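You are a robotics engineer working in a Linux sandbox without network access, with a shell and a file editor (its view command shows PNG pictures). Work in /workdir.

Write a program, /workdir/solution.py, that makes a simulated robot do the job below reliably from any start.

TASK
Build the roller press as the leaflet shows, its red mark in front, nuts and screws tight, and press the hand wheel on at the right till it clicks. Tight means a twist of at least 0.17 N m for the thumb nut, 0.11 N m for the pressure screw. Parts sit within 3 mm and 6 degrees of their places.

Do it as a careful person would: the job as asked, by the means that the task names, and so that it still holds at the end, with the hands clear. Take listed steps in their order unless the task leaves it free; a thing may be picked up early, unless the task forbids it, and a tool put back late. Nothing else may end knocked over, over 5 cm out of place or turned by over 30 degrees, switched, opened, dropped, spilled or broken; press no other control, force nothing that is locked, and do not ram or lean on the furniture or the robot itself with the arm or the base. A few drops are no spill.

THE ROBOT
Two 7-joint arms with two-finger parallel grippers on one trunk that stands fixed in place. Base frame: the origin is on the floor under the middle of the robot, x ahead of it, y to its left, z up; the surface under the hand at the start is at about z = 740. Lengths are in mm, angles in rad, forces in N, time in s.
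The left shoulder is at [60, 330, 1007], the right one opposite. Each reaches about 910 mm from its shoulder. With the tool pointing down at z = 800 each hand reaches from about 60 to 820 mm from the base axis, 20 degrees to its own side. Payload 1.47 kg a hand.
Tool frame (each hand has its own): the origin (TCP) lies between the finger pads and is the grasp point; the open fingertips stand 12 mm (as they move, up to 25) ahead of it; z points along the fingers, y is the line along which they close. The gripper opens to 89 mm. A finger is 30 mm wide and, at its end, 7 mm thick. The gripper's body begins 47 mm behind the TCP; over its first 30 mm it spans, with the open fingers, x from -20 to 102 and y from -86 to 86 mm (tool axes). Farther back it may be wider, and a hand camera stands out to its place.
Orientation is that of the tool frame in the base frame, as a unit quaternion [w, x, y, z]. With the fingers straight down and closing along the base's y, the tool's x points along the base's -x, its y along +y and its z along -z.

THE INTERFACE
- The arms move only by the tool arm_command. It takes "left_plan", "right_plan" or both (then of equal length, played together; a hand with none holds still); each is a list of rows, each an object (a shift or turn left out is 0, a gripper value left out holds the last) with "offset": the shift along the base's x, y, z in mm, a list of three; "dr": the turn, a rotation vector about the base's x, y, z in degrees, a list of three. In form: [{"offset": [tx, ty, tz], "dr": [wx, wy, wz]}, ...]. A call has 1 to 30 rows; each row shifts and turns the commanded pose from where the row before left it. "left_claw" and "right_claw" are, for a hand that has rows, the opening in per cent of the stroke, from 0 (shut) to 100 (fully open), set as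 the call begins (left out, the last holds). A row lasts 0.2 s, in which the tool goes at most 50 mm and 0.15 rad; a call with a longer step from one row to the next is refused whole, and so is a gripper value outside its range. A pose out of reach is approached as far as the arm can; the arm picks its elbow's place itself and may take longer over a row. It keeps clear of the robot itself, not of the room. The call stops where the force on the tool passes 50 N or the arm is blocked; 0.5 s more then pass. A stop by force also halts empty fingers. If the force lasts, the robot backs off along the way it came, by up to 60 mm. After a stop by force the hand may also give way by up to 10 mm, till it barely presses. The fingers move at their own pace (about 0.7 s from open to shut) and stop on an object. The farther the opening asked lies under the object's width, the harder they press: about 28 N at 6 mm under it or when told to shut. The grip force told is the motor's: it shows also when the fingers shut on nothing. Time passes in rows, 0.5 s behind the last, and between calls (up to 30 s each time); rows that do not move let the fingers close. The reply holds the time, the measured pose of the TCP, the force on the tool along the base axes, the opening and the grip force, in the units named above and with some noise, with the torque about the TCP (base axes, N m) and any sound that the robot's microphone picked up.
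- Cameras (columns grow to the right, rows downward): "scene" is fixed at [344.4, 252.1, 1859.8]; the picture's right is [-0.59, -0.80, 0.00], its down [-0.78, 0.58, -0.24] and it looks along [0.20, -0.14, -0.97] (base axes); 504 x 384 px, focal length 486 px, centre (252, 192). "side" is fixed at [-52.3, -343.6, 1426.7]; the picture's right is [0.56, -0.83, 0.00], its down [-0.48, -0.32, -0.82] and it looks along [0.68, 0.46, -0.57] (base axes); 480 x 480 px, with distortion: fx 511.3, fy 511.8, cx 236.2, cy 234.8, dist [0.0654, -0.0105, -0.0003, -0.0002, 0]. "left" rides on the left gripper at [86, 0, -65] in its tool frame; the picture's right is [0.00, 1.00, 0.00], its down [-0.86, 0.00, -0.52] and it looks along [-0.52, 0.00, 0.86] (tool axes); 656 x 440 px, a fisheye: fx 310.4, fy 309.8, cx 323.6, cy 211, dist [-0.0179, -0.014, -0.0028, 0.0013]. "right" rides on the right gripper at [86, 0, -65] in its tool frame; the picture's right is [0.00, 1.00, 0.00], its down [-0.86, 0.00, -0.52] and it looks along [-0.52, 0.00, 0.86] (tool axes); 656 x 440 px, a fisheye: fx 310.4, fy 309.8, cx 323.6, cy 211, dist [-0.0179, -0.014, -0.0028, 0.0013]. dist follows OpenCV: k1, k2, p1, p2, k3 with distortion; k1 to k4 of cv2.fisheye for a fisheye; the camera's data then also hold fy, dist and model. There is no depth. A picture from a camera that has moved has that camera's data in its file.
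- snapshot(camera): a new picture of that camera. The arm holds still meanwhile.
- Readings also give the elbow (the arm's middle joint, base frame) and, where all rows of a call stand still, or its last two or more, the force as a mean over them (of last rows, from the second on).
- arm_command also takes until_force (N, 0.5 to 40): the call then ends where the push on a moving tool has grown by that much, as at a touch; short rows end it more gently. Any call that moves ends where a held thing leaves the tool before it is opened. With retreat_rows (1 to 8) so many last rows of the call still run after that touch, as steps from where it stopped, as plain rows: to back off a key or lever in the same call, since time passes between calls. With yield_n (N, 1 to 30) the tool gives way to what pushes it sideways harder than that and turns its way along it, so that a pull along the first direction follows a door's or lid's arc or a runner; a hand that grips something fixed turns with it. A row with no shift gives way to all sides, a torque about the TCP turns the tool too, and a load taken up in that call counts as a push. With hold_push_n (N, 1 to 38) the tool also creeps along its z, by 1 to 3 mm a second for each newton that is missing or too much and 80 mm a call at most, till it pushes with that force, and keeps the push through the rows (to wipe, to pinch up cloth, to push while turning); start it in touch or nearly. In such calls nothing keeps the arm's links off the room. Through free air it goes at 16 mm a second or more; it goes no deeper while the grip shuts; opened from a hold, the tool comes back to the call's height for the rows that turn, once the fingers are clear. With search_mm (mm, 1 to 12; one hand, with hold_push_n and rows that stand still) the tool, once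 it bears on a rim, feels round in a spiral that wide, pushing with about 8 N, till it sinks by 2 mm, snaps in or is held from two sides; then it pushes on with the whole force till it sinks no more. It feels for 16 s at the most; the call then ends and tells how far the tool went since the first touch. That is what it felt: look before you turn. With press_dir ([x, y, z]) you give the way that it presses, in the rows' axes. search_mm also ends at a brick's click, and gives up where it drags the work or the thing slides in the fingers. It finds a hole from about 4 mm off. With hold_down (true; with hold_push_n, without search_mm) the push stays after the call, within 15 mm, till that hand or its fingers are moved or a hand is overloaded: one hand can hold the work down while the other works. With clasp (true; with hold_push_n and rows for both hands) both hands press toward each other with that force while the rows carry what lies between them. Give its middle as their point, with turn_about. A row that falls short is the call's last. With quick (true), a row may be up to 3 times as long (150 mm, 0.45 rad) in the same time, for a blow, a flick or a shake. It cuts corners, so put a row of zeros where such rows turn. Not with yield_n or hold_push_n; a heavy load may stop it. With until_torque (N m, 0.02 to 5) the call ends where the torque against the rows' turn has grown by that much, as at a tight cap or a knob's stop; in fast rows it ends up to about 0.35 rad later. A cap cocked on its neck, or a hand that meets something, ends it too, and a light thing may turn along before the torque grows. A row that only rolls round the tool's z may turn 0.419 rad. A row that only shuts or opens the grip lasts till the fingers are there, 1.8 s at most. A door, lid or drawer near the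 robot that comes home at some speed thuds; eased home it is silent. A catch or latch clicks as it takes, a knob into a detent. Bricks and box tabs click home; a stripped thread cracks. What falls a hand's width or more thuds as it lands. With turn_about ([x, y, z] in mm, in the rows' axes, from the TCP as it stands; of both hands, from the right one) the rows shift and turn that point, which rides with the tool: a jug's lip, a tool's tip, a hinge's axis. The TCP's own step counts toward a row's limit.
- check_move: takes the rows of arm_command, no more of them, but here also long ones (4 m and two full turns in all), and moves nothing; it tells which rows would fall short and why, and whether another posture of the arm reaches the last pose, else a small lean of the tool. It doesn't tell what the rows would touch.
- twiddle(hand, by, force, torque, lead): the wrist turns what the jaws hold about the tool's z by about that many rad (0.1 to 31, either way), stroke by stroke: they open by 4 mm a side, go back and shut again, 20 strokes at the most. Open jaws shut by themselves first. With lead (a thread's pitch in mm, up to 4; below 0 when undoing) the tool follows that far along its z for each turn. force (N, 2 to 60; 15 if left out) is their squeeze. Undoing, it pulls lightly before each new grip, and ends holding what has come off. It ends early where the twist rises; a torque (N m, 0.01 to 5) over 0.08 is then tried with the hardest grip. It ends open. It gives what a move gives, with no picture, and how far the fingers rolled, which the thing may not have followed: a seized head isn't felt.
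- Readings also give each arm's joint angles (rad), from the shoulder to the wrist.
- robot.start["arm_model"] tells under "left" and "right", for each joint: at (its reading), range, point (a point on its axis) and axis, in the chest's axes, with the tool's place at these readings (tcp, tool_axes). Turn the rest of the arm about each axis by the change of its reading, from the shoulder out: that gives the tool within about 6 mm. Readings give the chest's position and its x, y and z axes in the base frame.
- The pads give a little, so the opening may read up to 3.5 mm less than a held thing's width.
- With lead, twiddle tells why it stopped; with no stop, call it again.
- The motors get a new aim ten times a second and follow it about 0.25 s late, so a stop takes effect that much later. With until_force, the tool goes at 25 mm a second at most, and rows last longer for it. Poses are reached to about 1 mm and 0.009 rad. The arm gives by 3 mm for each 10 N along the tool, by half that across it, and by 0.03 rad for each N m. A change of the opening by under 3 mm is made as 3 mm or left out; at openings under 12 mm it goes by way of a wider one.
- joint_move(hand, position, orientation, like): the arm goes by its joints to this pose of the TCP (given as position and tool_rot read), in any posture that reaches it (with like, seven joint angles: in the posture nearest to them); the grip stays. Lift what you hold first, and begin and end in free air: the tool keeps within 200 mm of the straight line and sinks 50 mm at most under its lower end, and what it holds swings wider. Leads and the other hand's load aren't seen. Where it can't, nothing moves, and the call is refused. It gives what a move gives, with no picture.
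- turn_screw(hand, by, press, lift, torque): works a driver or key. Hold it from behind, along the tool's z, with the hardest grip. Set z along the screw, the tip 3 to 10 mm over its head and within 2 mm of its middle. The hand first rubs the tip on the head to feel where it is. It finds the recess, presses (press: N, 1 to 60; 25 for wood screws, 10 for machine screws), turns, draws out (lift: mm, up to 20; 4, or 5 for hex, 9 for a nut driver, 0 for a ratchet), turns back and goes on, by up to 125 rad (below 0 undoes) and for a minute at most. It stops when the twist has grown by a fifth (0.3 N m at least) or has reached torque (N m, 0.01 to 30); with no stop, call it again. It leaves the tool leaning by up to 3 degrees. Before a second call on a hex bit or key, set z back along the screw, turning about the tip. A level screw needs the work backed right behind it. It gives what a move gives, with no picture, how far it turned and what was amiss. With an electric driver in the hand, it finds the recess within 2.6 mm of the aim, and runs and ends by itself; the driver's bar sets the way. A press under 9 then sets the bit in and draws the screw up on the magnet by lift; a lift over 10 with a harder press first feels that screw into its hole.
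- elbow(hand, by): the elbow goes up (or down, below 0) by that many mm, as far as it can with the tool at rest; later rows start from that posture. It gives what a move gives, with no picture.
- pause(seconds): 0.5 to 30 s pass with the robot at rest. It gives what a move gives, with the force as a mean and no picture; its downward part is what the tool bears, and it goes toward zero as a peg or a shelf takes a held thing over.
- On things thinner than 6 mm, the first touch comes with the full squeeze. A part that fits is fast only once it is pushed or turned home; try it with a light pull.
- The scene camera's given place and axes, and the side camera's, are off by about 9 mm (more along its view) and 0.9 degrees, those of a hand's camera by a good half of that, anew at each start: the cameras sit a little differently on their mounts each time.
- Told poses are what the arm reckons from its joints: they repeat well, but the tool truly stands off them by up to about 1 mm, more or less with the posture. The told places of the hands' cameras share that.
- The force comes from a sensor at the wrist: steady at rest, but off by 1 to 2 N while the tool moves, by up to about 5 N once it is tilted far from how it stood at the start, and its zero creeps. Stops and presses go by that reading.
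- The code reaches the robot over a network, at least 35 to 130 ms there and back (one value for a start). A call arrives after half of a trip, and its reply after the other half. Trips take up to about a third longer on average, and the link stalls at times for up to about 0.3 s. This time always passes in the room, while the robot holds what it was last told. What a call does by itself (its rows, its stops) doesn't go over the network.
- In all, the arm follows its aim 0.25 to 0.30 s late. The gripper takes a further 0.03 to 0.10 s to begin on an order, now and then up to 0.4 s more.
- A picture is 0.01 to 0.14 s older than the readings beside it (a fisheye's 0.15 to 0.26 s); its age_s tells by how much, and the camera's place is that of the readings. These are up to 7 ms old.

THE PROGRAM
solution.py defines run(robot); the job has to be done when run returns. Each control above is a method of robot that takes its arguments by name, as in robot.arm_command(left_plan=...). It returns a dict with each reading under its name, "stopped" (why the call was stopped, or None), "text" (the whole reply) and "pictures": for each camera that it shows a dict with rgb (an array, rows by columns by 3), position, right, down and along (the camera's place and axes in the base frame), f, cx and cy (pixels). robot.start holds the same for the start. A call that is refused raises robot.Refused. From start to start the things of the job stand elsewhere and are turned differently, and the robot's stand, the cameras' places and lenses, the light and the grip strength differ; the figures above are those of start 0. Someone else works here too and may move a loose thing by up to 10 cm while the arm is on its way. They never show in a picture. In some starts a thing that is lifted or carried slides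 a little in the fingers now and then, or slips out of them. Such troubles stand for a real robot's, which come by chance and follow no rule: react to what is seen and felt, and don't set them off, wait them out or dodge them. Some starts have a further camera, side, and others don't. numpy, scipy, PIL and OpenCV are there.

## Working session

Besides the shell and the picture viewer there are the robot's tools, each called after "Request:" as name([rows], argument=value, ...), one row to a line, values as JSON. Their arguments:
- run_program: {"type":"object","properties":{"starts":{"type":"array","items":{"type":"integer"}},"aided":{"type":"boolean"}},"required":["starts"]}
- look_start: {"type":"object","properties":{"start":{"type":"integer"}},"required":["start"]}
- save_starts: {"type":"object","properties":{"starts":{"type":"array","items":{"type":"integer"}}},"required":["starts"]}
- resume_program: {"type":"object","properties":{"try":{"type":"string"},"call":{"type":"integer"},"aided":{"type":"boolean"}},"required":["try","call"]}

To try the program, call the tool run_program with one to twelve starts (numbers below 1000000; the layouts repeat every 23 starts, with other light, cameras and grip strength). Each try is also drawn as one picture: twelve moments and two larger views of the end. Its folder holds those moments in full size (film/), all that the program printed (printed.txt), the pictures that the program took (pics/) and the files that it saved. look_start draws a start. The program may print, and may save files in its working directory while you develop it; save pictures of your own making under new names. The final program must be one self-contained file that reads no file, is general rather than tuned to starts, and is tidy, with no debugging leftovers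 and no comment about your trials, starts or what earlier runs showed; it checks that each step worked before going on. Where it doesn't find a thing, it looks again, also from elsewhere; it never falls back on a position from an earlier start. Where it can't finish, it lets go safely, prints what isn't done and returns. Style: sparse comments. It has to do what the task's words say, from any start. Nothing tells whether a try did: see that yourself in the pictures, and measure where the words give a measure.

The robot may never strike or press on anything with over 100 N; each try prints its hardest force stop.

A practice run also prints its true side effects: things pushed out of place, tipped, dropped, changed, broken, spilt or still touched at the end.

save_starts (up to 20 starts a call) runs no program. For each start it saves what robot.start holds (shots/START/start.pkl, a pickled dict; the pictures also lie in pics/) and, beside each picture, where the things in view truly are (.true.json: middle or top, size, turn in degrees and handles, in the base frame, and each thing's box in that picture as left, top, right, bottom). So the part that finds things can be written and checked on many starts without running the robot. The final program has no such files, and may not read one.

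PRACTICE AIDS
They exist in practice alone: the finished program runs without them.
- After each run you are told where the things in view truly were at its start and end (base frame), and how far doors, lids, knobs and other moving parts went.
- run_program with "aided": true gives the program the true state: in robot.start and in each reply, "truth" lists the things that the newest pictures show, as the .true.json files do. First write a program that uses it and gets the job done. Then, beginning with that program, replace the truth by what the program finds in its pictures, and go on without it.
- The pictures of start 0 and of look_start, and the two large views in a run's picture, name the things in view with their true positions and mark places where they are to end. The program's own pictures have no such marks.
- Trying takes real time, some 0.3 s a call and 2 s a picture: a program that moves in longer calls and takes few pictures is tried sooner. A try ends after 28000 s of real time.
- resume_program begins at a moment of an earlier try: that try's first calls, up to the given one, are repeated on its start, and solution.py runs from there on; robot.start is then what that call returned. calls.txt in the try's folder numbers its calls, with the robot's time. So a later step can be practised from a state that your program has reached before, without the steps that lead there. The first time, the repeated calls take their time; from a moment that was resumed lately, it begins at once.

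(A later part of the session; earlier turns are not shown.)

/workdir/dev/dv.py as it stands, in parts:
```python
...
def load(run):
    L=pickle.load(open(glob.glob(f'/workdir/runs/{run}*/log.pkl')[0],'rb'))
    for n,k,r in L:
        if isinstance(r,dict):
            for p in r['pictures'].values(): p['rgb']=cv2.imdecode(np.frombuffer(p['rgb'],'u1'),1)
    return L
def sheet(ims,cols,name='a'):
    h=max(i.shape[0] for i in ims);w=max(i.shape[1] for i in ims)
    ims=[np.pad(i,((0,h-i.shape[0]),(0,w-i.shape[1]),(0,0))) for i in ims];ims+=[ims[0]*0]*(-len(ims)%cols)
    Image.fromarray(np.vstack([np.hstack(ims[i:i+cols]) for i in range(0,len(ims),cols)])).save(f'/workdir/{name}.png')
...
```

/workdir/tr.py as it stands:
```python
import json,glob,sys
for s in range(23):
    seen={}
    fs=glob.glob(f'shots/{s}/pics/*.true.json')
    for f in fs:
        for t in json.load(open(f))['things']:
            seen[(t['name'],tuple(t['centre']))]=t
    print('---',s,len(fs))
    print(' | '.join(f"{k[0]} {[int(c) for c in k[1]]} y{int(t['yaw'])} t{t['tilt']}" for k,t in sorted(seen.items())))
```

```bash
cd /workdir/dev; cat p5_arm.py p6_find.py
```

```text
def finger_reach(width):
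    """How far the fingertips stand ahead of the TCP."""
    return float(np.interp(width, [0, 20, 30, 45, 60, 76, 89], [24.9, 24.9, 24.6, 23.3, 20.9, 16.7, 12]))


@functools.lru_cache(None)
def hand_shape(width, opened=None, grown=0):
    """The gripper in its tool frame, with the room that the fingers sweep up to a wider opening."""
    solids = [Prism([(-20, -47), (30, -47), (31, -80), (37, -160), (-37, -160), (-25, -80)], 1, -54, 54),
              Cylinder(42, 2, -300, -150), box((-60, -20), (-19, 19), (-124, -80)), box((30, 90), (-8, 8), (-130, -88))]
    if not grown:
        solids.append(box((76, 114), (-16, 16), (-102, -60)))
    g = grown
    for w in {width, opened or width}:
        h, tip = w / 2, finger_reach(w)
        finger = [(h - g, tip + g), (h + 7 + g, tip + g), (h + 7 + g, tip - 12), (h - g, tip - 12)]
        root = [(h - g, tip - 10 + g), (h + 13 + g, tip - 10 + g), (h + 16 + g, tip - 42), (h - g, tip - 42)]
        link = [(h + 2 - g, tip - 38), (h + 18 + g, tip - 36), (60 + 0.6 * h + g, tip - 63), (52, -80), (12, -60)]
        for side in (-1, 1):
            solids += [Prism(np.array(o) * [side, 1], 0, -15.5 - g, 15.5 + g) for o in (finger, root, link)]
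    return Shape(solids, step=8)


def swing_and_yaw(T):
    """An orientation as a lean (rotation vector) after a yaw (degrees) of the upright tool."""
    axis = np.cross(-Z, T[:3, 2])
    swing = unit(axis) * np.radians(angle(-Z, T[:3, 2]))
    return swing, yaw_of(Rotation.from_rotvec(-swing).as_matrix() @ (T @ DOWN)[:3, :3])


def between(A, B, step, yawing=None):
    """Poses on the straight way from A to B; yawing picks the way round."""
    (swing_a, yaw_a), (swing_b, yaw_b) = swing_and_yaw(A), swing_and_yaw(B)
    yaw = wrap(yaw_b - yaw_a) if yawing is None else yawing + wrap(yaw_b - yaw_a - yawing)
    turning = dist(swing_a, swing_b) + np.radians(abs(yaw))
    n = int(max(dist(A[:3, 3], B[:3, 3]) / step, turning / np.clip(step / 200, 0.03, 0.13))) + 1
    return [stepped(pose(A[:3, 3] + s * (B - A)[:3, 3], turn(Z, yaw_a + s * yaw) @ DOWN),
                    np.r_[0, 0, 0, swing_a + s * (swing_b - swing_a)]) for s in np.arange(1, n + 1) / n]


class Trouble(Exception):
    """A step did not go as planned."""


class Arm:
    def __init__(self, robot, side):
        start = robot.start
        self.robot, self.side, self.mount = robot, side, MOUNT
        self.kinematics = Kinematics(start["arm_model"][side], pose(start["chest position"], np.array(start["chest axes"]).T))
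        self.held = self.hold = self.wood = self.table = None
        self.bias = np.zeros(3)
        self.read(start)

    def read(self, reply, aim=None):
        """Takes in a reply. The joints move in small steps, so the tool may stand a little off its aim."""
        own = {key[len(self.side) + 1:]: value for key, value in reply.items() if key.startswith(self.side + "_")}
        self.pose = pose(own["position"] + self.bias, Rotation.from_quat(np.roll(own["tool_rot"], -1)).as_matrix())
        self.aim = self.pose if aim is None else stepped(self.pose, np.r_[
            np.clip((aim - self.pose)[:3, 3], -0.7, 0.7), np.clip(rotvec(aim, self.pose), -0.004, 0.004)])
        self.width, self.joints = own["width"], np.array(own["joint angles"])
        self.force, self.moment = np.array(own.get("mean force", own["contact_force"])), np.array(own["moment"])
        self.stopped, self.text = reply.get("stopped"), reply.get("text", "")
        self.carry_along()

    def carry_along(self):
        if self.held:
            self.held.pose = self.pose @ self.hold

    def follow(self, poses, rest=0, opening=None, **options):
        """Moves through the poses, a row each, and stands for some rows. False if the arm was stopped or fell short."""
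        rows = [{"offset": (B - A)[:3, 3].tolist(), "dr": np.degrees(rotvec(B, A)).tolist()}
                for A, B in zip([self.aim, *poses], poses)] + [{}] * rest
        goal = poses[-1] if poses else self.aim
        if opening is not None:
            options[self.side + "_claw"] = float(np.clip(opening / 0.887, 0, 100))
        for first in range(0, len(rows), 30):
            self.read(self.robot.arm_command(**{self.side + "_plan": rows[first:first + 30]}, **options), goal)
            if self.stopped:
                self.aim = self.pose
                return False
        return dist(goal[:3, 3], self.pose[:3, 3]) < 4 and np.linalg.norm(rotvec(goal, self.pose)) < 0.04

    def move(self, T, step=30, **options):
        return self.follow(between(self.aim, T, step), **options)

    def shift(self, by, step=30, **options):
        return self.move(moved(self.aim, by), step, **options)

    def place(self, T):
        """Moves to a near pose and trims off what the joints' steps leave over."""
        self.move(T, 10)
        for _ in range(3):
            miss = (T - self.pose)[:3, 3]
            if np.linalg.norm(miss[:2]) < 0.4:
                break
            self.shift(0.8 * miss)

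    def advance(self, way, length, step, force, **options):
        """Goes along way by length or till it is held up, and gives how much is left. A brush in passing does not end it."""
        end = self.pose[:3, 3] @ way + length
        for _ in range(5):
            if self.shift(way * length, step, until_force=force, **options) and not self.stopped:
                return 0.0
            before, length = length, end - self.pose[:3, 3] @ way
            if length < 0.6 or before - length < 0.6:
                break
        return length

    def grip(self, opening):
        self.follow([], 1, opening)

    def press(self, way, force, rows=2, **options):
        self.follow([], rows, hold_push_n=force, press_dir=list(way), **options)
        self.aim = self.pose

    def twiddle(self, by, **options):
        self.read(self.robot.twiddle(hand=self.side, by=by, **options))

    def swing_to(self, T):
        q = self.kinematics.solve(T)
        self.read(self.robot.joint_move(hand=self.side, position=T[:3, 3].tolist(), like=None if q is None else q.tolist(),
                                        orientation=np.roll(Rotation.from_matrix(T[:3, :3]).as_quat(), 1).tolist()))

    def yawing_to(self, T):
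        """About how far the tool has to yaw to T for its last joint to stay in range."""
        q = self.kinematics.solve(T)
        if q is None:
            return None
        change = q - self.joints
        return float(np.degrees(change[0] + change[2] - change[6]) * self.kinematics.axes[0, 2])

    def look(self):
        picture = self.robot.snapshot(camera=self.side)["pictures"][self.side]
        view = View(picture, self, hand_shape(round(self.width), grown=1.5))
        change = (view.tool - self.pose)[:3, 3]
        self.bias, self.aim, self.pose = self.bias + change, moved(self.aim, change), view.tool
        self.carry_along()
        return view

    def viewing(self, point, distance, yaw, lean):
        """The tool pose from which the camera has the point in the clear part of its picture."""
        R = turn(Z, yaw) @ turn(Y, lean) @ DOWN
        return moved(R, point - apply(R @ self.mount, distance * unit([0, -0.15, 1])))


# ---------------------------------------------------------------- finding things

GRID = np.stack(np.meshgrid(np.arange(250, 1100, 4.0), np.arange(-700, 900, 4.0), indexing="ij"), -1)


def on_level(view, uv, z):
    rays = view.rays(uv)
    return view.eye + rays * ((z - view.eye[2]) / np.minimum(rays[..., 2:], -0.05))


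def from_above(view, image, z):
    """An image laid out on the level z over GRID; nan where the view does not show it well."""
    P = np.dstack([GRID, np.full(GRID.shape[:2], z)])
    uv = view.project(P)
    free = view.sample(uv, view.fingers) == 0
    good = view.inside(uv) & free & (np.linalg.norm(P - view.eye, axis=2) < 1.5 * (view.eye[2] - z) + 30)
    values = view.sample(uv, image)
    values[~good] = np.nan
    return values


def find_board(views):
    """Learns the colours of board and table in each camera. Gives the board's frame and its half sides."""
    votes, seen = np.zeros(GRID.shape[:2]), np.zeros(GRID.shape[:2])
    for arm in {v.arm for v in views}:
        maps = np.array([from_above(v, v.tint, BOARD) for v in views if v.arm is arm])
        tints = maps[np.isfinite(maps[..., 0])]
        warm = tints[(abs(tints[:, 0] - 0.18) < 0.18) & (abs(tints[:, 1] + 0.42) < 0.25)]
        arm.wood = np.median(warm[warm[:, 2] > np.percentile(warm[:, 2], 30)], 0)
        off = tints - arm.wood
        arm.table = np.median(tints[np.all(abs(off - [-0.23, 0.25, -0.4]) < [0.07, 0.12, 0.4], 1)], 0)
        votes += np.all(abs(maps - arm.wood) < [0.08, 0.16, 0.7], -1).sum(0)
        seen += np.isfinite(maps[..., 0]).sum(0)
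    wood = ndimage.binary_opening(votes > 0.4 * seen + 0.01, iterations=2)
    labels, _ = ndimage.label(ndimage.binary_dilation(wood, iterations=5))
    cells = GRID[wood & (labels == np.bincount(labels[wood]).argmax())]
    (x, y), sides, degrees = cv2.minAreaRect(cells.astype(np.float32))
    yaw = wrap(degrees, 90)
    return flat(x, y, BOARD, yaw), np.array(sides)[::1 if abs(wrap(degrees - yaw, 180)) < 45 else -1] / 2


def colour_share(views, part, others):
    hits = total = 0
    for view in views:
        if view.faces(part):
            v, u = np.nonzero(view.silhouette(part.shape, part.pose))
            uv = np.c_[u, v][::max(1, len(u) // 150)]
            points = view.eye + view.rays(uv) * (dist(view.eye, part.centre) - 0.3 * part.shape.radius)
            u, v = uv[view.clear(points, [o for o in others if o is not part])].T
            hits, total = hits + view.coloured(part.kind)[v, u].sum(), total + len(u)
    return hits / max(total, 1)


def settle(part, views, others, reaches=(4, 3, 2, 2)):
    """Refines a resting part's pose, as lying flat unless the pictures tell otherwise, and rates it."""
    share, _ = fit(views, [part], LEVEL, others, reaches)
    if len([v for v in views if v.faces(part)]) > 1 and share > 0.2:
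        free = Part(part.kind, part.pose)
        free_share, _ = fit(views, [free], LOOSE, [o for o in others if o is not part], (8, 6, 4, 3, 2, 2))
        if free_share > share + 0.08:
            share, part.pose, part.level = free_share, free.pose, False
    part.quality = share * min(1, 0.2 + 1.3 * colour_share(views, part, others))
    return part


def guesses(kind, view, spot, reach, keep):
    """The best fitting ways for a part to lie near a spot."""
    found = []
    for rest in kind.rests:
        period, middle = kind.period(rest), apply(rest, kind.shape.centre)
        tried = []
        for yaw in np.arange(0, period, 7.5 if kind.shape.radius > 40 else 15):
            part = Part(kind, flat(*spot, BOARD, yaw) @ shift(-middle[0], -middle[1]) @ rest)
            if not view.inside(view.project(part.centre), -30):
                continue
            score, by = view.best_shift(part, int(reach * view.data["f"] / dist(view.eye, part.centre)) + 2)
            part.pose = moved(part.pose, on_level(view, view.project(part.centre) + by, part.centre[2]) - part.centre)
            tried.append((score, part))
        scores = np.array([t[0] for t in tried])
        found += [t for t, s, a, b in zip(tried, scores, np.roll(scores, 1), np.roll(scores, -1)) if s >= max(a, b)]
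    found.sort(key=lambda t: -t[0])
    return [part for score, part in found[:keep] if score > max(0.25, 0.65 * found[0][0])]


def overlap(a, b):
    return dist(a.centre, b.centre) < a.shape.radius + b.shape.radius and min(
        p.shape.depth(apply(inv(p.pose) @ q.pose, np.vstack([q.shape.skin, q.shape.core]))).min()
        for p, q in ((a, b), (b, a))) < -2


def clearest(views, point, radius, others):
    ring = ring_points(point, 2, radius, radius / 2)[0]
    return max(views, key=lambda v: v.clear(ring, others).mean() * (v.eye[2] - point[2]) / dist(v.eye, point) ** 1.5)


def levelled(part):
    """The part laid flat on the board, or on rails, in the way that is nearest to how it lies."""
    rest = min(part.kind.rests, key=lambda R: angle(nearest_up(part, R), Z) + abs(BOARD + apply(R, part.shape.centre)[2] - part.centre[2]))
    up = nearest_up(part, rest)
    R = turn(np.cross(up, Z), angle(up, Z)) @ part.pose
    return pose([*part.centre[:2], BOARD + apply(rest, part.shape.centre)[2]], R) @ shift(*-part.shape.centre)


def nearest_up(part, rest):
    """Where the direction points now that is up when the part lies in that way."""
    kind = part.kind
    if kind.round_axis is None:
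        return max(((part.pose @ twin)[:3, :3] @ rest[2, :3] for twin in kind.twins), key=lambda up: up[2])
    axis, rise = part.pose[:3, kind.round_axis], rest[2, kind.round_axis]
    across = unit(Z - axis * axis[2]) * np.sqrt(max(1 - rise ** 2, 0))
    return max((across + rise * (part.pose @ twin)[:3, kind.round_axis] for twin in kind.twins), key=lambda up: up[2])


def hunt(kind, count, views, known, area, alone=False):
    """Finds up to count further parts of a kind in an area of GRID. alone: each is fitted in its clearest view only."""
    if count < 1:
        return []
    z = BOARD + apply(kind.rests[0], kind.shape.centre)[2] * (0.2 if kind is BASE else 1)
    maps = [from_above(v, np.where(v.covered(known), np.nan, v.coloured(kind)), z) for v in views]
    evidence = np.nansum(maps, 0) / (np.isfinite(maps).sum(0) + 0.7)
    evidence = ndimage.gaussian_filter(evidence * area, kind.shape.radius / 12)
    reach, found, pool = 10 + 0.35 * kind.shape.radius, [], []
    for _ in range(count + 5):
        if evidence.max() < 0.03:
            break
        spot = GRID.reshape(-1, 2)[evidence.argmax()]
        evidence[np.linalg.norm(GRID - spot, axis=2) < reach] = 0
        view = clearest(views, np.r_[spot, z], kind.shape.radius, known)
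        for part in guesses(kind, view, spot, reach, 8 if kind is BEARING else 4):
            fit([view], [part], LEVEL, known, (7, 5, 3))
            pool.append(settle(part, [view] if alone else views, known + found))
        best = max(pool, key=lambda p: p.quality, default=None)
        if best and best.quality > kind.sure and not any(overlap(best, p) for p in known + found):
            found.append(best)
            evidence[best.shape.depth(apply(inv(best.pose), np.c_[GRID.reshape(-1, 2), np.full(evidence.size, z)])).reshape(evidence.shape) < 12] = 0
        pool = [p for p in pool if not any(overlap(p, o) for o in known + found)]
        if len(found) == count:
            return found
    for part in sorted(pool, key=lambda p: -p.quality):
        if len(found) < count and part.quality > 0.6 * kind.sure and not any(overlap(part, p) for p in found):
            found.append(part)
    return found


def within(frame, half, margin=0):
    """The cells of GRID in a rectangle."""
    return np.all(abs((GRID - frame[:2, 3]) @ frame[:2, :2]) < np.add(half, margin), -1)


def face_mark(base, views):
    """Turns the base's frame so that its mark lies on the red."""
    mark = np.array([(-85, y, 14) for y in range(-18, 19, 6)])

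    def redness(T):
        P = apply(T, mark)
        return sum((v.sample(v.project(P), v.coloured(BRIDGE)) * v.clear(P)).sum() for v in views)

    base.pose = max(base.pose, base.pose @ HALF_TURN, key=redness)
```

```bash
cd /workdir/dev; cat p7_plan.py
```

```text
# ---------------------------------------------------------------- choosing grasps

class Fixture:
    """Something that stays where it is and must not be touched."""

    def __init__(self, solid, T):
        self.shape, self.pose, self.centre = Shape([solid], step=100), T, apply(T, solid.ends.mean((0, 1)))


def surroundings(frame, half, views, parts):
    """The board, the table, the leaflet's room behind the board, and boxes round whatever lies beside it."""
    (a, b), low = half, TABLE - BOARD
    solids = [box((-a, a), (-b, b), (-40, 0)), box((-a - 60, 600), (-900, 900), (-40, low)),
              Prism([(a + 45, low), (a + 400, low), (a + 400, 300), (a + 215, 300)], 1, -900, 900)]
    maps = np.array([from_above(v, np.where(v.covered(parts)[..., None], np.nan, v.tint - v.arm.table), TABLE) for v in views])
    bare = np.all(abs(maps) < [0.14, 0.25, 0.8], -1).any(0)
    beside = within(frame, (a - 5, b + 200)) & ~within(frame, half, 12)
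    labels, count = ndimage.label(ndimage.binary_opening(beside & ~bare & np.isfinite(maps[..., 0]).any(0), iterations=3))
    for label in range(1, count + 1):
        x, y = ((GRID[labels == label] - frame[:2, 3]) @ frame[:2, :2]).T
        solids.append(box((x.min() - 6, x.max() + 6), (y.min() - 6, y.max() + 6), (low, 90)))
    return [Fixture(solid, frame) for solid in solids]


def clearance(shape, T, obstacles):
    """About the least distance of a shape from the obstacles, up to 30."""
    least, middle = 30.0, apply(T, shape.centre)
    for o in obstacles:
        if dist(middle, o.centre) < shape.radius + o.shape.radius + least:
            across = inv(o.pose) @ T
            for points, other in ((apply(across, shape.skin), o.shape), (apply(inv(across), o.shape.skin), shape)):
                near = np.all((points > other.lo - least) & (points < other.hi + least), 1)
                if near.any():
                    least = min(least, other.depth(points[near]).min())
    return least


def likenesses(kind, T):
    """All poses in which a part looks as it does at T."""
    if kind.round_axis is None:
        return [T @ twin for twin in kind.twins]
    own, axis = np.eye(3)[kind.round_axis], T[:3, kind.round_axis]
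    level = unit(np.cross(axis, Z)) if abs(axis[2]) < 0.9 else X
    spin = np.degrees(np.arctan2(np.cross(T[:3, 0], level) @ axis, T[:3, 0] @ level))
    return [T @ turn(own, spin + a) @ twin for twin in kind.twins for a in range(0, 360, 15 if abs(axis[2]) < 0.9 else 30)]


def nearest_likeness(kind, T, to):
    """The pose that looks like T and is least turned from the other."""
    best = min((T @ twin for twin in kind.twins),
               key=lambda L: np.linalg.norm(rotvec(L, to)) if kind.round_axis is None else
               angle(L[:3, kind.round_axis], to[:3, kind.round_axis]))
    if kind.round_axis is None:
        return best
    a, b = to[:3, kind.round_axis], best[:3, kind.round_axis]
    return pose(best[:3, 3], turn(np.cross(a, b), angle(a, b)) @ to)


@functools.lru_cache(None)
def grips(kind):
    """For each direction of the tool on the part: the width, and its poses there with their costs, the best first."""
    families, tried = [], []
    pad = np.stack(np.meshgrid(np.arange(-14.0, 15, 2), 0.0, np.arange(-35.0, 0, 2)), -1).reshape(-1, 3)
    for middle, closing, width in kind.pinches:
        tip, hand, found = finger_reach(width), hand_shape(round(min(width + 8, 89))), []
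        for y, degrees in itertools.product((closing, -closing), range(0, 360, 15)):
            z = apply(turn(closing, degrees), -Z)
            R, poses = np.array([np.cross(y, z), y, z]).T, []
            alike = [L @ pose(middle, R) for L in likenesses(kind, SAME)]
            if any(np.allclose(L, T, atol=0.01) for L in alike for T in tried):
                continue
            tried.append(pose(middle, R))
            for bite, slide in itertools.product((13, 10, 7, 4, 1, -2, -5), (0, -6, 6, -11, 11)):
                G = pose(middle + R @ [slide, 0, bite - tip], R)
                touching = [apply(G, pad + [0, side * (width / 2 - 0.8), tip]) for side in (-1, 1)]
                touching = min((P[kind.shape.depth(P) < 0] for P in touching), key=len)
                if len(touching) >= 14 and clearance(hand, G, [Part(kind, SAME)]) > 1.5:
                    poses.append((len(touching), abs((touching.mean(0) - middle) @ R[:, 0]), abs(slide), G))
            found.append(poses)
        most = max(p[0] for poses in found for p in poses)
        families += [(width, sorted(((2 * (1 - n / most) + 0.08 * off + 0.02 * slide, G) for n, off, slide, G in poses),
                                    key=lambda p: p[0])) for poses in found if poses]
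    return families


@dataclasses.dataclass
class Goal:
    """Where a part is to go: it comes in along way from entry mm off, and may be let fall for the last drop mm."""
    pose: np.ndarray
    entry: float = 0.0
    drop: float = 0.0
    way: np.ndarray = dataclasses.field(default_factory=lambda: -Z)
    lean: float = 50.0


@dataclasses.dataclass
class Plan:
    cost: float
    arm: Arm
    take: np.ndarray
    leave: np.ndarray
    width: float
    opening: float
    drop: float


def reach_cost(arm, T, by):
    room = min(arm.kinematics.room(arm.kinematics.solve(P)) for P in (T, moved(T, by)))
    return 4 * max(0.35 - room, 0) if room > 0.08 else np.inf


def plan_move(part, goal, arms, obstacles, limit=np.inf):
    """The best way to take a part and bring it to its goal with one hand, or None."""
    kind, others = part.kind, [o for o in obstacles if o is not part]
    bottom = apply(part.pose, part.shape.corners)[:, 2].min()
    under = [Fixture(box((-60, 60), (-60, 60), (-30, 0)), shift(*part.centre[:2], bottom))] * (kind is BRIDGE)

    def taking(T, width):
        for extra in (14, 7):
            hand = hand_shape(round(width), round(min(width + extra, 89)))
            gap = clearance(hand, T, others + under)
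            if gap > 0.7 and clearance(hand, moved(T, 25 * Z), others) > 0.7:
                return 0.3 * max(3 - gap, 0) + 0.5 * (extra < 10), min(width + extra, 89)
        return np.inf, 0

    def leaving(T, width):
        hand = hand_shape(round(width), round(min(width + 7, 89)))
        for drop in np.arange(0, goal.drop + 1, 2):
            gap = clearance(hand, moved(T, -drop * goal.way), others)
            if gap > 1 and all(clearance(hand, moved(T, -d * goal.way), others) > 1 for d in (drop + 20, drop + 45)):
                return 0.3 * max(3 - gap, 0) + 0.1 * drop, drop
        return np.inf, 0

    class End:
        """One end of the move for one direction of the tool on the part."""

        def __init__(self, T, G, most, scale, by, judge):
            leans = [(angle((L @ G)[:3, 2], -Z), L) for L in likenesses(kind, T)]
            self.ways = sorted((((a / scale) ** 2, L) for a, L in leans if a < most), key=lambda w: w[0])
            self.least = self.ways[0][0] if self.ways else np.inf
            self.reach = functools.lru_cache(None)(lambda arm, i: reach_cost(arm, self.ways[i][1] @ G, by))
            self.judge = judge

        def best(self, arm, G, width, limit):
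            found = np.inf, None, 0
            for i, (lean, L) in enumerate(self.ways):
                if lean < limit and lean + self.reach(arm, i) < limit:
                    cost, detail = self.judge(L @ G, width)
                    if lean + self.reach(arm, i) + cost < limit:
                        found = lean + self.reach(arm, i) + cost, L @ G, detail
                        limit = found[0] - 0.15
            return found

    options = [(End(part.pose, poses[0][1], 62, 30, 55 * Z, taking),
                End(goal.pose, poses[0][1], goal.lean, 24, -goal.way * (goal.entry + 12), leaving), width, poses)
               for width, poses in grips(kind)]
    best = None
    for start, end, width, poses in sorted(options, key=lambda o: o[0].least + o[1].least):
        for (cost, G), arm in itertools.product(poses, arms):
            first, take, opening = start.best(arm, G, width, limit - cost - end.least)
            second, leave, drop = end.best(arm, G, width, limit - cost - first)
            if cost + first + second < limit:
                best = Plan(cost + first + second, arm, inv(part.pose) @ take, leave, width, opening, drop)
                limit = best.cost - 0.1
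    return best
```

```bash
cd /workdir/dev; cat p8_job.py; cat build.py s1.py tr.py
```

```text
# ---------------------------------------------------------------- the work

SURVEY = {"left": [((630, 470), 330, 200, 20), ((630, 150), 330, 165, 22), ((600, 130), 290, 50, 5), ((600, 380), 290, 280, 5),
                   ((560, 480), 300, 110, 15)],
          "right": [((630, -250), 320, 170, 20), ((630, -40), 320, 200, 22), ((600, -130), 280, 310, 5), ((600, -200), 280, 80, 5)]}
PARKED = {"left": flat(400, 480, 1020, 200) @ DOWN, "right": flat(400, -480, 1020, 160) @ DOWN}


def backed(T, by):
    return T @ shift(z=-by)


class Bench:
    """The two arms, and what is known of the things before them."""

    def __init__(self, robot):
        self.arms = [Arm(robot, side) for side in ("left", "right")]
        self.parts, self.fixed, self.base, self.busy = [], [], None, None

    def others(self, *parts):
        return [p for p in self.parts if p not in parts]

    def loose(self, kind):
        return [p for p in self.parts if p.kind is kind and p.seat is None]

    def press(self):
        return [self.base] + [p for p in self.parts if p.seat is not None and p is not self.base]

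    def room(self, arm, T, opening=None):
        obstacles = self.others(arm.held) + self.fixed
        gap = clearance(hand_shape(round(arm.width), opening and round(opening)), T, obstacles)
        return min(gap, clearance(arm.held.shape, T @ arm.hold, obstacles)) if arm.held else gap

    def travel(self, arm, T, opening=None, alone=True):
        """Brings the tool to T: up, across as low as is safe, and down."""
        if alone and self.busy not in (None, arm):
            self.travel(self.busy, PARKED[self.busy.side], alone=False)
        self.busy = arm
        step, yawing, kinematics = 30 if arm.held else 45, arm.yawing_to(T), arm.kinematics

        def raised(P, z):
            P = moved(P, Z * max(z - P[2, 3], 0))
            for _ in range(25):
                q = kinematics.solve(P)
                if q is not None and q[3] > 0.66:
                    break
                P = moved(P, 6 * unit((kinematics.shoulder - P[:3, 3]) * [1, 1, 0]))
            return P

        for z in np.arange(min(arm.aim[2, 3], T[2, 3]), 1100, 15):
            A, B = raised(arm.aim, z), raised(T, z)
            across = between(A, B, step, yawing)
            if all(self.room(arm, P, opening) > 18 for P in [A, *across]):
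                break
        if opening and abs(opening - arm.width) > 2 and self.room(arm, arm.aim, opening) < 18:
            arm.move(A)
        if not arm.follow(between(arm.aim, A, 30) + [A] + across + [B] + between(B, T, 25), 1, opening):
            if arm.stopped:
                raise Trouble(f"the {arm.side} arm was stopped on its way: {arm.stopped}")
            arm.swing_to(B)
            if not arm.move(T, rest=1):
                raise Trouble(f"the {arm.side} arm did not get where it was sent")

    def overview(self):
        views = []
        for arm in self.arms:
            for (x, y), *how in SURVEY[arm.side]:
                self.travel(arm, arm.viewing(np.array([x, y, BOARD]), *how), 89)
                views.append(arm.look())
        return views

    def survey(self):
        """Looks over the table, learns how the cameras sit, and finds all parts."""
        for arm in self.arms[::-1]:
            arm.swing_to(PARKED[arm.side] if arm.side == "right" else arm.viewing(np.r_[SURVEY["left"][0][0], BOARD], *SURVEY["left"][0][1:]))
        views, large = self.overview(), []
        area = within(*find_board(views), -4)
        for kind in (BASE, CHEEK, DRIVE, ROLLER, RUNNER):
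            large += hunt(kind, kind.count, views, large, area, alone=True)
        adjust(views, large, (None, 5, 3, 3, 2))
        self.board, self.half = find_board(views)
        for margin, kind in itertools.product((-4, 40), KINDS):
            self.parts += hunt(kind, kind.count - len(self.loose(kind)), views, self.parts, within(self.board, self.half, margin))
        adjust(views, self.parts, (4, 3, 2, 2))
        for part in self.parts:
            part.pose, part.level = levelled(part), True
            settle(part, views, self.parts)
        self.base = self.loose(BASE)[0]
        face_mark(self.base, views)
        self.fixed = surroundings(self.board, self.half, views, self.parts)

    def find_press(self, view, reaches=(6, 4, 3, 2, 2)):
        press = self.press()
        return fit([view], press, (3, 3, 0.4, 0.1, 0.1, 2), self.parts, reaches, expected=levelled(self.base))

    def find_held(self, arm, view):
        part = arm.held
        result = fit([view], [part], (0.4, 0.15, 0.2, 0.5, 0.7, 0.5), self.parts, (5, 3, 2, 2), axes=arm.pose)
        arm.hold = inv(arm.pose) @ part.pose
        return result

    def take(self, part, plan):
        arm = plan.arm
        self.travel(arm, moved(backed(part.pose @ plan.take, 25), 15 * Z), plan.opening)
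        view = arm.look()
        share, _ = fit([view], [part], (4, 4, 0.3, 0.1, 0.1, 5), self.parts)
        if share < 0.4:
            raise Trouble(f"the {part.kind.name} is not where it was")
        T = part.pose @ plan.take
        arm.move(backed(T, 25))
        if not arm.move(T, 5, until_force=8):
            raise Trouble(f"the fingers met something at the {part.kind.name}")
        arm.grip(max(plan.width - 8, 0))
        if not -4 < arm.width - plan.width < 2:
            raise Trouble(f"the fingers did not close on the {part.kind.name}")
        off = (inv(T) @ arm.pose)[:3, 3] * [1, 0, 1]
        arm.held, arm.hold = part, inv(plan.take @ shift(*off))
        arm.shift(25 * Z, 8)

    def line_up(self, arm, seat, back):
        """Brings the held part to its seat, shifted by back, by sight."""
        for _ in range(3):
            view = arm.look()
            self.find_held(arm, view)
            self.find_press(view)
            wanted = nearest_likeness(arm.held.kind, moved(self.base.pose @ seat, back), arm.held.pose)
            miss = wanted[:3, 3] - arm.held.pose[:3, 3]
            close = np.linalg.norm(np.cross(miss, unit(back))) < 2.5 and np.linalg.norm(rotvec(wanted, arm.held.pose)) < 0.03
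            arm.place(wanted @ inv(arm.hold))
            if close:
                return

    def short_of(self, part, seat, way):
        return float((self.base.pose @ seat @ np.r_[part.shape.centre, 1])[:3] @ way - part.centre @ way)

    def enter(self, arm, seat, goal, depth):
        """Gets the held part so deep into its guides: lined up by sight, then by what it feels and by trying beside that."""
        way = goal.way
        for radius in (0.9, 1.4, 2.0):
            self.line_up(arm, seat, -way * (goal.entry + 3))
            arm.follow([], 2)
            over, free, end = arm.pose, arm.force, arm.pose[:3, 3] @ way + 3 + depth
            beside = [apply(turn(way, a), radius * unit(np.cross(way, self.base.pose[:3, 0]))) for a in (0, 180, 90, 270, 45, 225, 135, 315)]
            for _ in range(12):
                if arm.advance(way, end - arm.pose[:3, 3] @ way, 1, 4) < 0.6:
                    return
                arm.shift(1.5 * way, rest=2)
                push = arm.force - free
                aside = push - way * (push @ way)
                if -push @ way < 2:
                    continue
                arm.shift(-2.5 * way)
                if np.linalg.norm(aside) > 1.5:
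                    arm.shift(aside / 7 + 0.4 * unit(aside))
                elif beside:
                    arm.place(moved(over, beside.pop(0) + way * ((arm.pose - over)[:3, 3] @ way)))
            arm.move(over, 5)
        raise Trouble(f"the {arm.held.kind.name} did not go in")

    def insert(self, plan, seat, goal):
        arm, part, way = plan.arm, plan.arm.held, goal.way
        self.travel(arm, moved(plan.leave, -way * (goal.entry + 12)))
        self.enter(arm, seat, goal, min(7, goal.entry - 4))
        arm.advance(way, self.short_of(part, seat, way) - max(plan.drop, 3), 5, 8, yield_n=3)
        if not plan.drop:
            arm.advance(way, 5, 1.5, 5)
        arm.aim = arm.pose
        if self.short_of(part, seat, way) > plan.drop + 2:
            raise Trouble(f"the {part.kind.name} did not go home")
        self.release(arm, plan.width + 7)
        part.seat, part.pose = seat, self.base.pose @ seat
        view = arm.look()
        self.find_press(view)

    def release(self, arm, opening):
        arm.grip(opening)
        arm.held = None
        arm.move(backed(arm.aim, 28), 10, rest=1)

    def choose(self, kind, goal):
        best = None, None
        for part in self.loose(kind):
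            plan = plan_move(part, goal, self.arms, self.parts + self.fixed, best[1].cost if best[1] else 14)
            best = (part, plan) if plan else best
        return best

    def step(self, kind, seat, entry, drop):
        goal = Goal(self.base.pose @ seat, entry, drop)
        part, plan = self.choose(kind, goal)
        self.take(part, plan)
        self.insert(plan, seat, goal)
import sys,glob,zlib,base64
# build.py script.py [run call]
s=''.join(open(f).read() for f in sorted(glob.glob('/workdir/dev/p[1-8]_*.py')))+open('/workdir/dev/d_proxy.py').read()+open('/workdir/dev/d_run.py').read()+open(sys.argv[1]).read()
st,call='',0
if len(sys.argv)>2:
    call=int(sys.argv[3]);f=glob.glob(f'/workdir/runs/{sys.argv[2]}*/state_{call}.pkl')[0];st=base64.b64encode(zlib.compress(open(f,'rb').read())).decode()
open('/workdir/solution.py','w').write(s+f'\nSTATE={st!r}\nCALL={call}\n');compile(s,'s','exec')
def script(b, R):
    if not b.parts: b.survey()
    for p in b.parts:
        if p.seat is not None:
            p.seat = min((s[1] for s in STEPS if s[0] is p.kind), key=lambda s: dist(s, p.seat)); p.pose = b.base.pose @ p.seat
    for i, step in enumerate(STEPS[:13]):
        if any(p.seat is not None and np.allclose(p.seat, step[1]) for p in b.parts): continue
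        mark(b, '%d %s' % (i, step[0].name)); b.step(*step)
    mark(b, 'end')
from dv import *
import re
L=load(sys.argv[1]);lo=int(sys.argv[2]) if len(sys.argv)>2 else 0;hi=int(sys.argv[3]) if len(sys.argv)>3 else 9999
pics=len(sys.argv)>4;n=None;ims=[];KN={k.name:k for k in KINDS+[SOCKET]}
marks=[(i,k['n']) for i,(nm,k,r) in enumerate(L) if nm=='mark']
n=marks[0][1]-sum(nm not in('mark','fit','start') for nm,k,r in L[:marks[0][0]]) if marks else 0
f=lambda a,d=1:' '.join('%.*f'%(d,x) for x in a);last={}
for nm,k,r in L[1:]:
    if nm not in('mark','fit'): n+=1
    if nm=='snapshot': pic=r['pictures'][k['camera']];side=k['camera'];pn=n
    elif isinstance(r,dict): last=r
    if not lo<=n<=hi: continue
    if nm=='mark': print('==',k['name'],'@',k['n'])
    elif nm=='fit':
        print('     %s %s %.2f/%d'%(k['who'],k['kind'],k['share'],k['count']),f(k['d'],2))
        if pics:
            class a: mount=k['mount']
            v=View(pic,a,hand_shape(round(last.get(side+'_width',89)),grown=1.5));v.tool=k['tool']
            im=overlay(v,[Part(KN[a],T) for a,T in k['parts']],float(sys.argv[4]))
            z=float(sys.argv[4]);im=np.ascontiguousarray(im[int(60*z):int(420*z),int(124*z):int(524*z)]);cv2.putText(im,str(pn),(4,22),0,.8,(0,255,255),2)
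            ims=[x for x in ims if x[0]!=pn]+[(pn,im)]
    elif nm!='snapshot' and not pics:
        h=k.get('hand') or ('left' if 'left_plan' in k else 'right')
        o={a.replace(h+'_',''):(round(b,1) if isinstance(b,float) else b) for a,b in k.items() if a not in('left_plan','right_plan','hand','position','orientation','like','press_dir')}
        if isinstance(r,str): print(n,nm,o,r);continue
        if nm=='check_move': continue
        extra=[l for l in r['text'].split('\n') if l and not re.match(r'(time_s|left_|right_|chest|left joints|right joints)',l)]
        print(n,h[0],nm[:5] if nm!='arm_command' else len(k.get(h+'_plan')),' '.join('%s=%s'%(a[:7],b) for a,b in o.items()),'|',f(r[h+'_position']),'w%.1f'%r[h+'_width'],'F',f(r[h+'_contact_force'],0),*[re.sub(r'\(.*? hand\): |; the commanded.*|the force on the tool changed by as much as was asked|stopped in ','',e)[:330] for e in extra])
if pics: sheet([x[1] for x in ims],4 if float(sys.argv[4])<1.3 else 3)
```

```bash
cd /workdir/dev; cat d_proxy.py d_run.py dv.py pl.py s2.py; ls; ls ../runs; ls ../shots | head -50
```

```text
import pickle, time, traceback, base64, zlib
np.set_printoptions(precision=2, suppress=True, linewidth=170)
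class Proxy:
    def __init__(s, robot, n=0):
        s.r = robot; s.start = robot.start; s.Refused = robot.Refused; s.log = [('start', {}, robot.start)]; s.n = n
    def __getattr__(s, name):
        f = getattr(s.r, name)
        def g(**k):
            k = {a: b for a, b in k.items() if b is not None}
            try: r = f(**k)
            except s.Refused as e:
                s.n += 1; s.log.append((name, k, repr(e))); raise
            s.n += 1; s.log.append((name, k, r)); return r
        return g
    def save(s):
        L = []
        for n, k, r in s.log:
            if isinstance(r, dict):
                r = dict(r); r['pictures'] = {c: dict(p, rgb=cv2.imencode('.png', p['rgb'])[1].tobytes()) for c, p in r.get('pictures', {}).items()}
            L.append((n, k, r))
        pickle.dump(L, open('log.pkl', 'wb'))


import io, sys
_KINDS = {k.name: k for k in KINDS + [SOCKET]}
class _P(pickle.Pickler):
    def persistent_id(s, o):
        if isinstance(o, Kind): return ('k', o.name)
        if isinstance(o, Proxy): return ('r', '')
        if isinstance(o, Shape):
            for k in _KINDS.values():
                if k.shape is o: return ('s', k.name)
        if isinstance(o, type) and globals().get(o.__name__) is o and o.__module__ == Bench.__module__: return ('c', o.__name__)
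def dump_state(b):
    for a in b.arms: a.kinematics_ = None
    f = io.BytesIO(); _P(f).dump(b); return f.getvalue()
def load_state(data, R):
    class U(pickle.Unpickler):
        def persistent_load(s, p): return _KINDS[p[1]] if p[0] == 'k' else R if p[0] == 'r' else _KINDS[p[1]].shape if p[0] == 's' else globals()[p[1]]
    return U(io.BytesIO(data)).load()
_fit = fit
FITS = []
def fit(views, parts, spread, others=(), *a, **k):
    before = parts[0].pose; r = _fit(views, parts, spread, others, *a, **k)
    who = sys._getframe(1).f_code.co_name
    if who not in ('hunt', 'settle') and PROXY:
        p = parts[0]; axes = k.get('axes', SAME)[:3, :3]
        PROXY[0].log.append(('fit', dict(who=who, kind=p.kind.name, share=r[0], count=r[1], d=np.r_[(p.centre - apply(before, p.shape.centre)) @ axes, np.degrees(rotvec(p.pose, before)) @ axes],
            mount=views[0].arm.mount, tool=views[0].tool, parts=[(q.kind.name, q.pose) for q in {*parts, *others}], at=p.centre), None))
    return r
PROXY = []
def mark(b, name):
    R = PROXY[0]; open('state_%d.pkl' % R.n, 'wb').write(dump_state(b)); R.log.append(('mark', dict(name=name, n=R.n), None))
def run(robot):
    R = Proxy(robot, CALL); PROXY[:] = [R]; t = time.time()
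    try:
        b = load_state(zlib.decompress(base64.b64decode(STATE)), R) if STATE else Bench(R)
        script(b, R)
    except Exception:
        print(traceback.format_exc()[-420:])
        try: mark(b, 'error')
        except Exception: pass
    finally:
        R.save(); print('real', round(time.time() - t), 'calls', R.n)
import pickle,json,os,sys,time,glob
from PIL import Image
def src(*names):
    for f in names: exec(compile(open('/workdir/dev/'+f+'.py').read(),f+'.py','exec'),globals())
src(*sorted(os.path.basename(f)[:-3] for f in glob.glob('/workdir/dev/p[0-9]_*.py')))
np.set_printoptions(precision=2,suppress=True,linewidth=170)
def load(run):
    L=pickle.load(open(glob.glob(f'/workdir/runs/{run}*/log.pkl')[0],'rb'))
    for n,k,r in L:
        if isinstance(r,dict):
            for p in r['pictures'].values(): p['rgb']=cv2.imdecode(np.frombuffer(p['rgb'],'u1'),1)
    return L
def sheet(ims,cols,name='a'):
    h=max(i.shape[0] for i in ims);w=max(i.shape[1] for i in ims)
    ims=[np.pad(i,((0,h-i.shape[0]),(0,w-i.shape[1]),(0,0))) for i in ims];ims+=[ims[0]*0]*(-len(ims)%cols)
    Image.fromarray(np.vstack([np.hstack(ims[i:i+cols]) for i in range(0,len(ims),cols)])).save(f'/workdir/{name}.png')
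def overlay(v,parts,z=1,crop=None,gamma=.75):
    im=cv2.resize(v.rgb,None,fx=z,fy=z,interpolation=cv2.INTER_CUBIC)
    im=(255*(im/255)**gamma).astype('u1')
    for p in parts:
        _,uv,_=v.outline(p.shape,p.pose,[o for o in parts if o is not p])
        for u in uv: cv2.circle(im,tuple(int(16*((c+.5)*z-.5)) for c in u),6 if z<2 else 11,(255,0,255),-1,cv2.LINE_AA,4)
    if crop is not None:
        c=(v.project(np.array(crop[0],float))*z).astype(int);w,h=crop[1:]
        im=cv2.getRectSubPix(im,(w,h),(float(c[0]),float(c[1])))
    return im
class FakeRobot:
    def __init__(s,L): s.start=L[0][2]
def survey(run):
    L=load(run);R=FakeRobot(L);A={h:Arm(R,h) for h in('left','right')}
    V=[View(r['pictures'][k['camera']],A[k['camera']],hand_shape(89,grown=1.5)) for n,k,r in L if n=='snapshot'][:8]
    return A,V
NAMES={'press base':BASE,'side cheek':CHEEK,'brass bearing':BEARING,'thin runner':RUNNER,'bed roller':ROLLER,'drive roller':DRIVE,'sliding bed':BED,'red bridge':BRIDGE,'thumb nut':NUT}
def truth(s):
    seen={}
    for f in glob.glob(f'/workdir/shots/{s%23}/pics/*.true.json'):
        for t in json.load(open(f))['things']: seen[(t['name'],tuple(t['centre']))]=t
    out=[]
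    for t in seen.values():
        k=NAMES[t['name']];T=flat(*t['centre'],t['yaw']+(180 if k.round_axis==1 else 90))
        if k is BEARING and t['tilt']>90: T=T@turn(X,180)
        out.append(Part(k,T@shift(*-k.shape.centre)))
    return out
RUNS=['009_start9','009_start12','009_start13','010_start5','010_start6','010_start19','010_start0','010_start8']
from dv import *
ims=[]
for s in map(int,sys.argv[1:]):
    im=np.full((300,520,3),255,'u1')
    px=lambda P:np.c_[(650-P[:,1])*.5,(900-P[:,0])*.5].astype('i4')
    for p in truth(s):
        for sol in p.shape.solids: cv2.polylines(im,[cv2.convexHull(px(apply(p.pose,sol.ends.reshape(-1,3))))],1,(0,0,0))
        if p.kind is BASE:
            cv2.circle(im,tuple(px(p.centre[None])[0].tolist()),64,(255,0,0));cv2.circle(im,tuple(px(apply(p.pose,[[-85,0,0]]))[0].tolist()),5,(255,0,0),-1);cv2.putText(im,'%d %s'%(s,p.centre[:2]),(4,20),0,.6,(0,0,0))
    ims.append(im)
sheet(ims,3)
def nut(R):
    r = R.snapshot(camera='left')
    return [int(t['yaw']) for t in r['truth'] if 'nut' in t['name'] and t['centre'][2] > 800]
def script(b, R):
    L = b.arms[0]; seat = STEPS[13][1]
    at = lambda h, yaw: pose(apply(b.base.pose @ seat, [0, 0, h]), turn(Z, yaw + yaw_of(b.base.pose)) @ DOWN)
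    b.travel(L, at(60, 184), 34); b.find_press(L.look())
    for h in (21, 21, 15, 15, 9, 9, 9):
        L.place(at(h, 184)); L.grip(0); out = []
        for i in range(4):
            L.follow([L.aim @ turn(Z, 2)], 0); out.append('%.2f' % (L.moment[2]))
        print(h, *out, L.force, nut(R)); L.grip(32)
    L.place(at(28.5, 184)); L.grip(0); out = []
    for i in range(8):
        L.follow([L.aim @ turn(Z, -2)], 0); out.append('%.2f%s' % (L.moment[2], nut(R)))
    print('undo', *out)
    L.grip(34)
    L.shift(50 * Z)
build.py
c1.py
d_fine.py
d_proxy.py
d_run.py
d_survey.py
dims.json
dv.py
g1.py
geo.py
k1.py
lay0.pkl
lay12.pkl
lay13.pkl
lay19.pkl
lay5.pkl
lay6.pkl
lay8.pkl
lay9.pkl
leaf.py
lib0.py
m1.py
m2.pkl
m2.py
meas.py
o1.txt
o2.txt
old
p1_geometry.py
p2_parts.py
p3_vision.py
p4_kin.py
p5_arm.py
p6_find.py
p7_plan.py
p8_job.py
pl.py
r1.py
s1.py
s2.py
shapes.py
stats.pkl
t1.py
t2.py
t3.py
t4.py
t5.py
t6.py
tr.py
002_start1
004_start0
005_start0
006_start15
007_start15
008_start15
009_start12
009_start13
009_start9
010_start0
010_start19
010_start5
010_start6
010_start8
011_start12
012_start18
013_start18
014_start18
015_start18
016_start18
017_start18
018_start18
019_start18
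020_start18
021_start18
022_start18
023_start18
024_start18
025_start18
026_start18
027_start18
028_start18
0
1
10
11
12
13
14
15
16
17
18
19
2
20
21
22
23
24
25
3
4
5
6
7
8
9
```

View /workdir/start0/pics/000_scene.png

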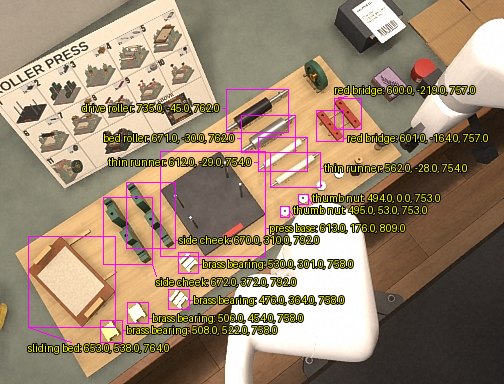

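```bash
cd /workdir/dev; OMP_NUM_THREADS=1 python - <<'E'
from dv import *
ims=[]
for s in range(23):
    f=glob.glob(f'/workdir/shots/{s}/pics/*scene.png')[0];d=json.load(open(f.replace('.png','.json')))
    im=np.array(Image.open(f).convert('RGB'))
    xs=np.arange(880,380,-2.);ys=np.arange(700,-420,-2.)
    P=np.stack([*np.meshgrid(xs,ys,indexing='ij'),np.full((len(xs),len(ys)),755.)],-1)-d['position']
    q=P@np.array([d['right'],d['down'],d['along']]).T
    uv=(q[...,:2]/q[...,2:]*d['f']+[d['cx'],d['cy']]).astype('f4')
    o=cv2.remap(im,uv,None,cv2.INTER_CUBIC);cv2.putText(o,str(s),(4,20),0,.7,(0,255,255),2);ims.append(o)
sheet(ims[:12],3,'a');sheet(ims[12:],3,'b')
E
```

```text
(no output)
```

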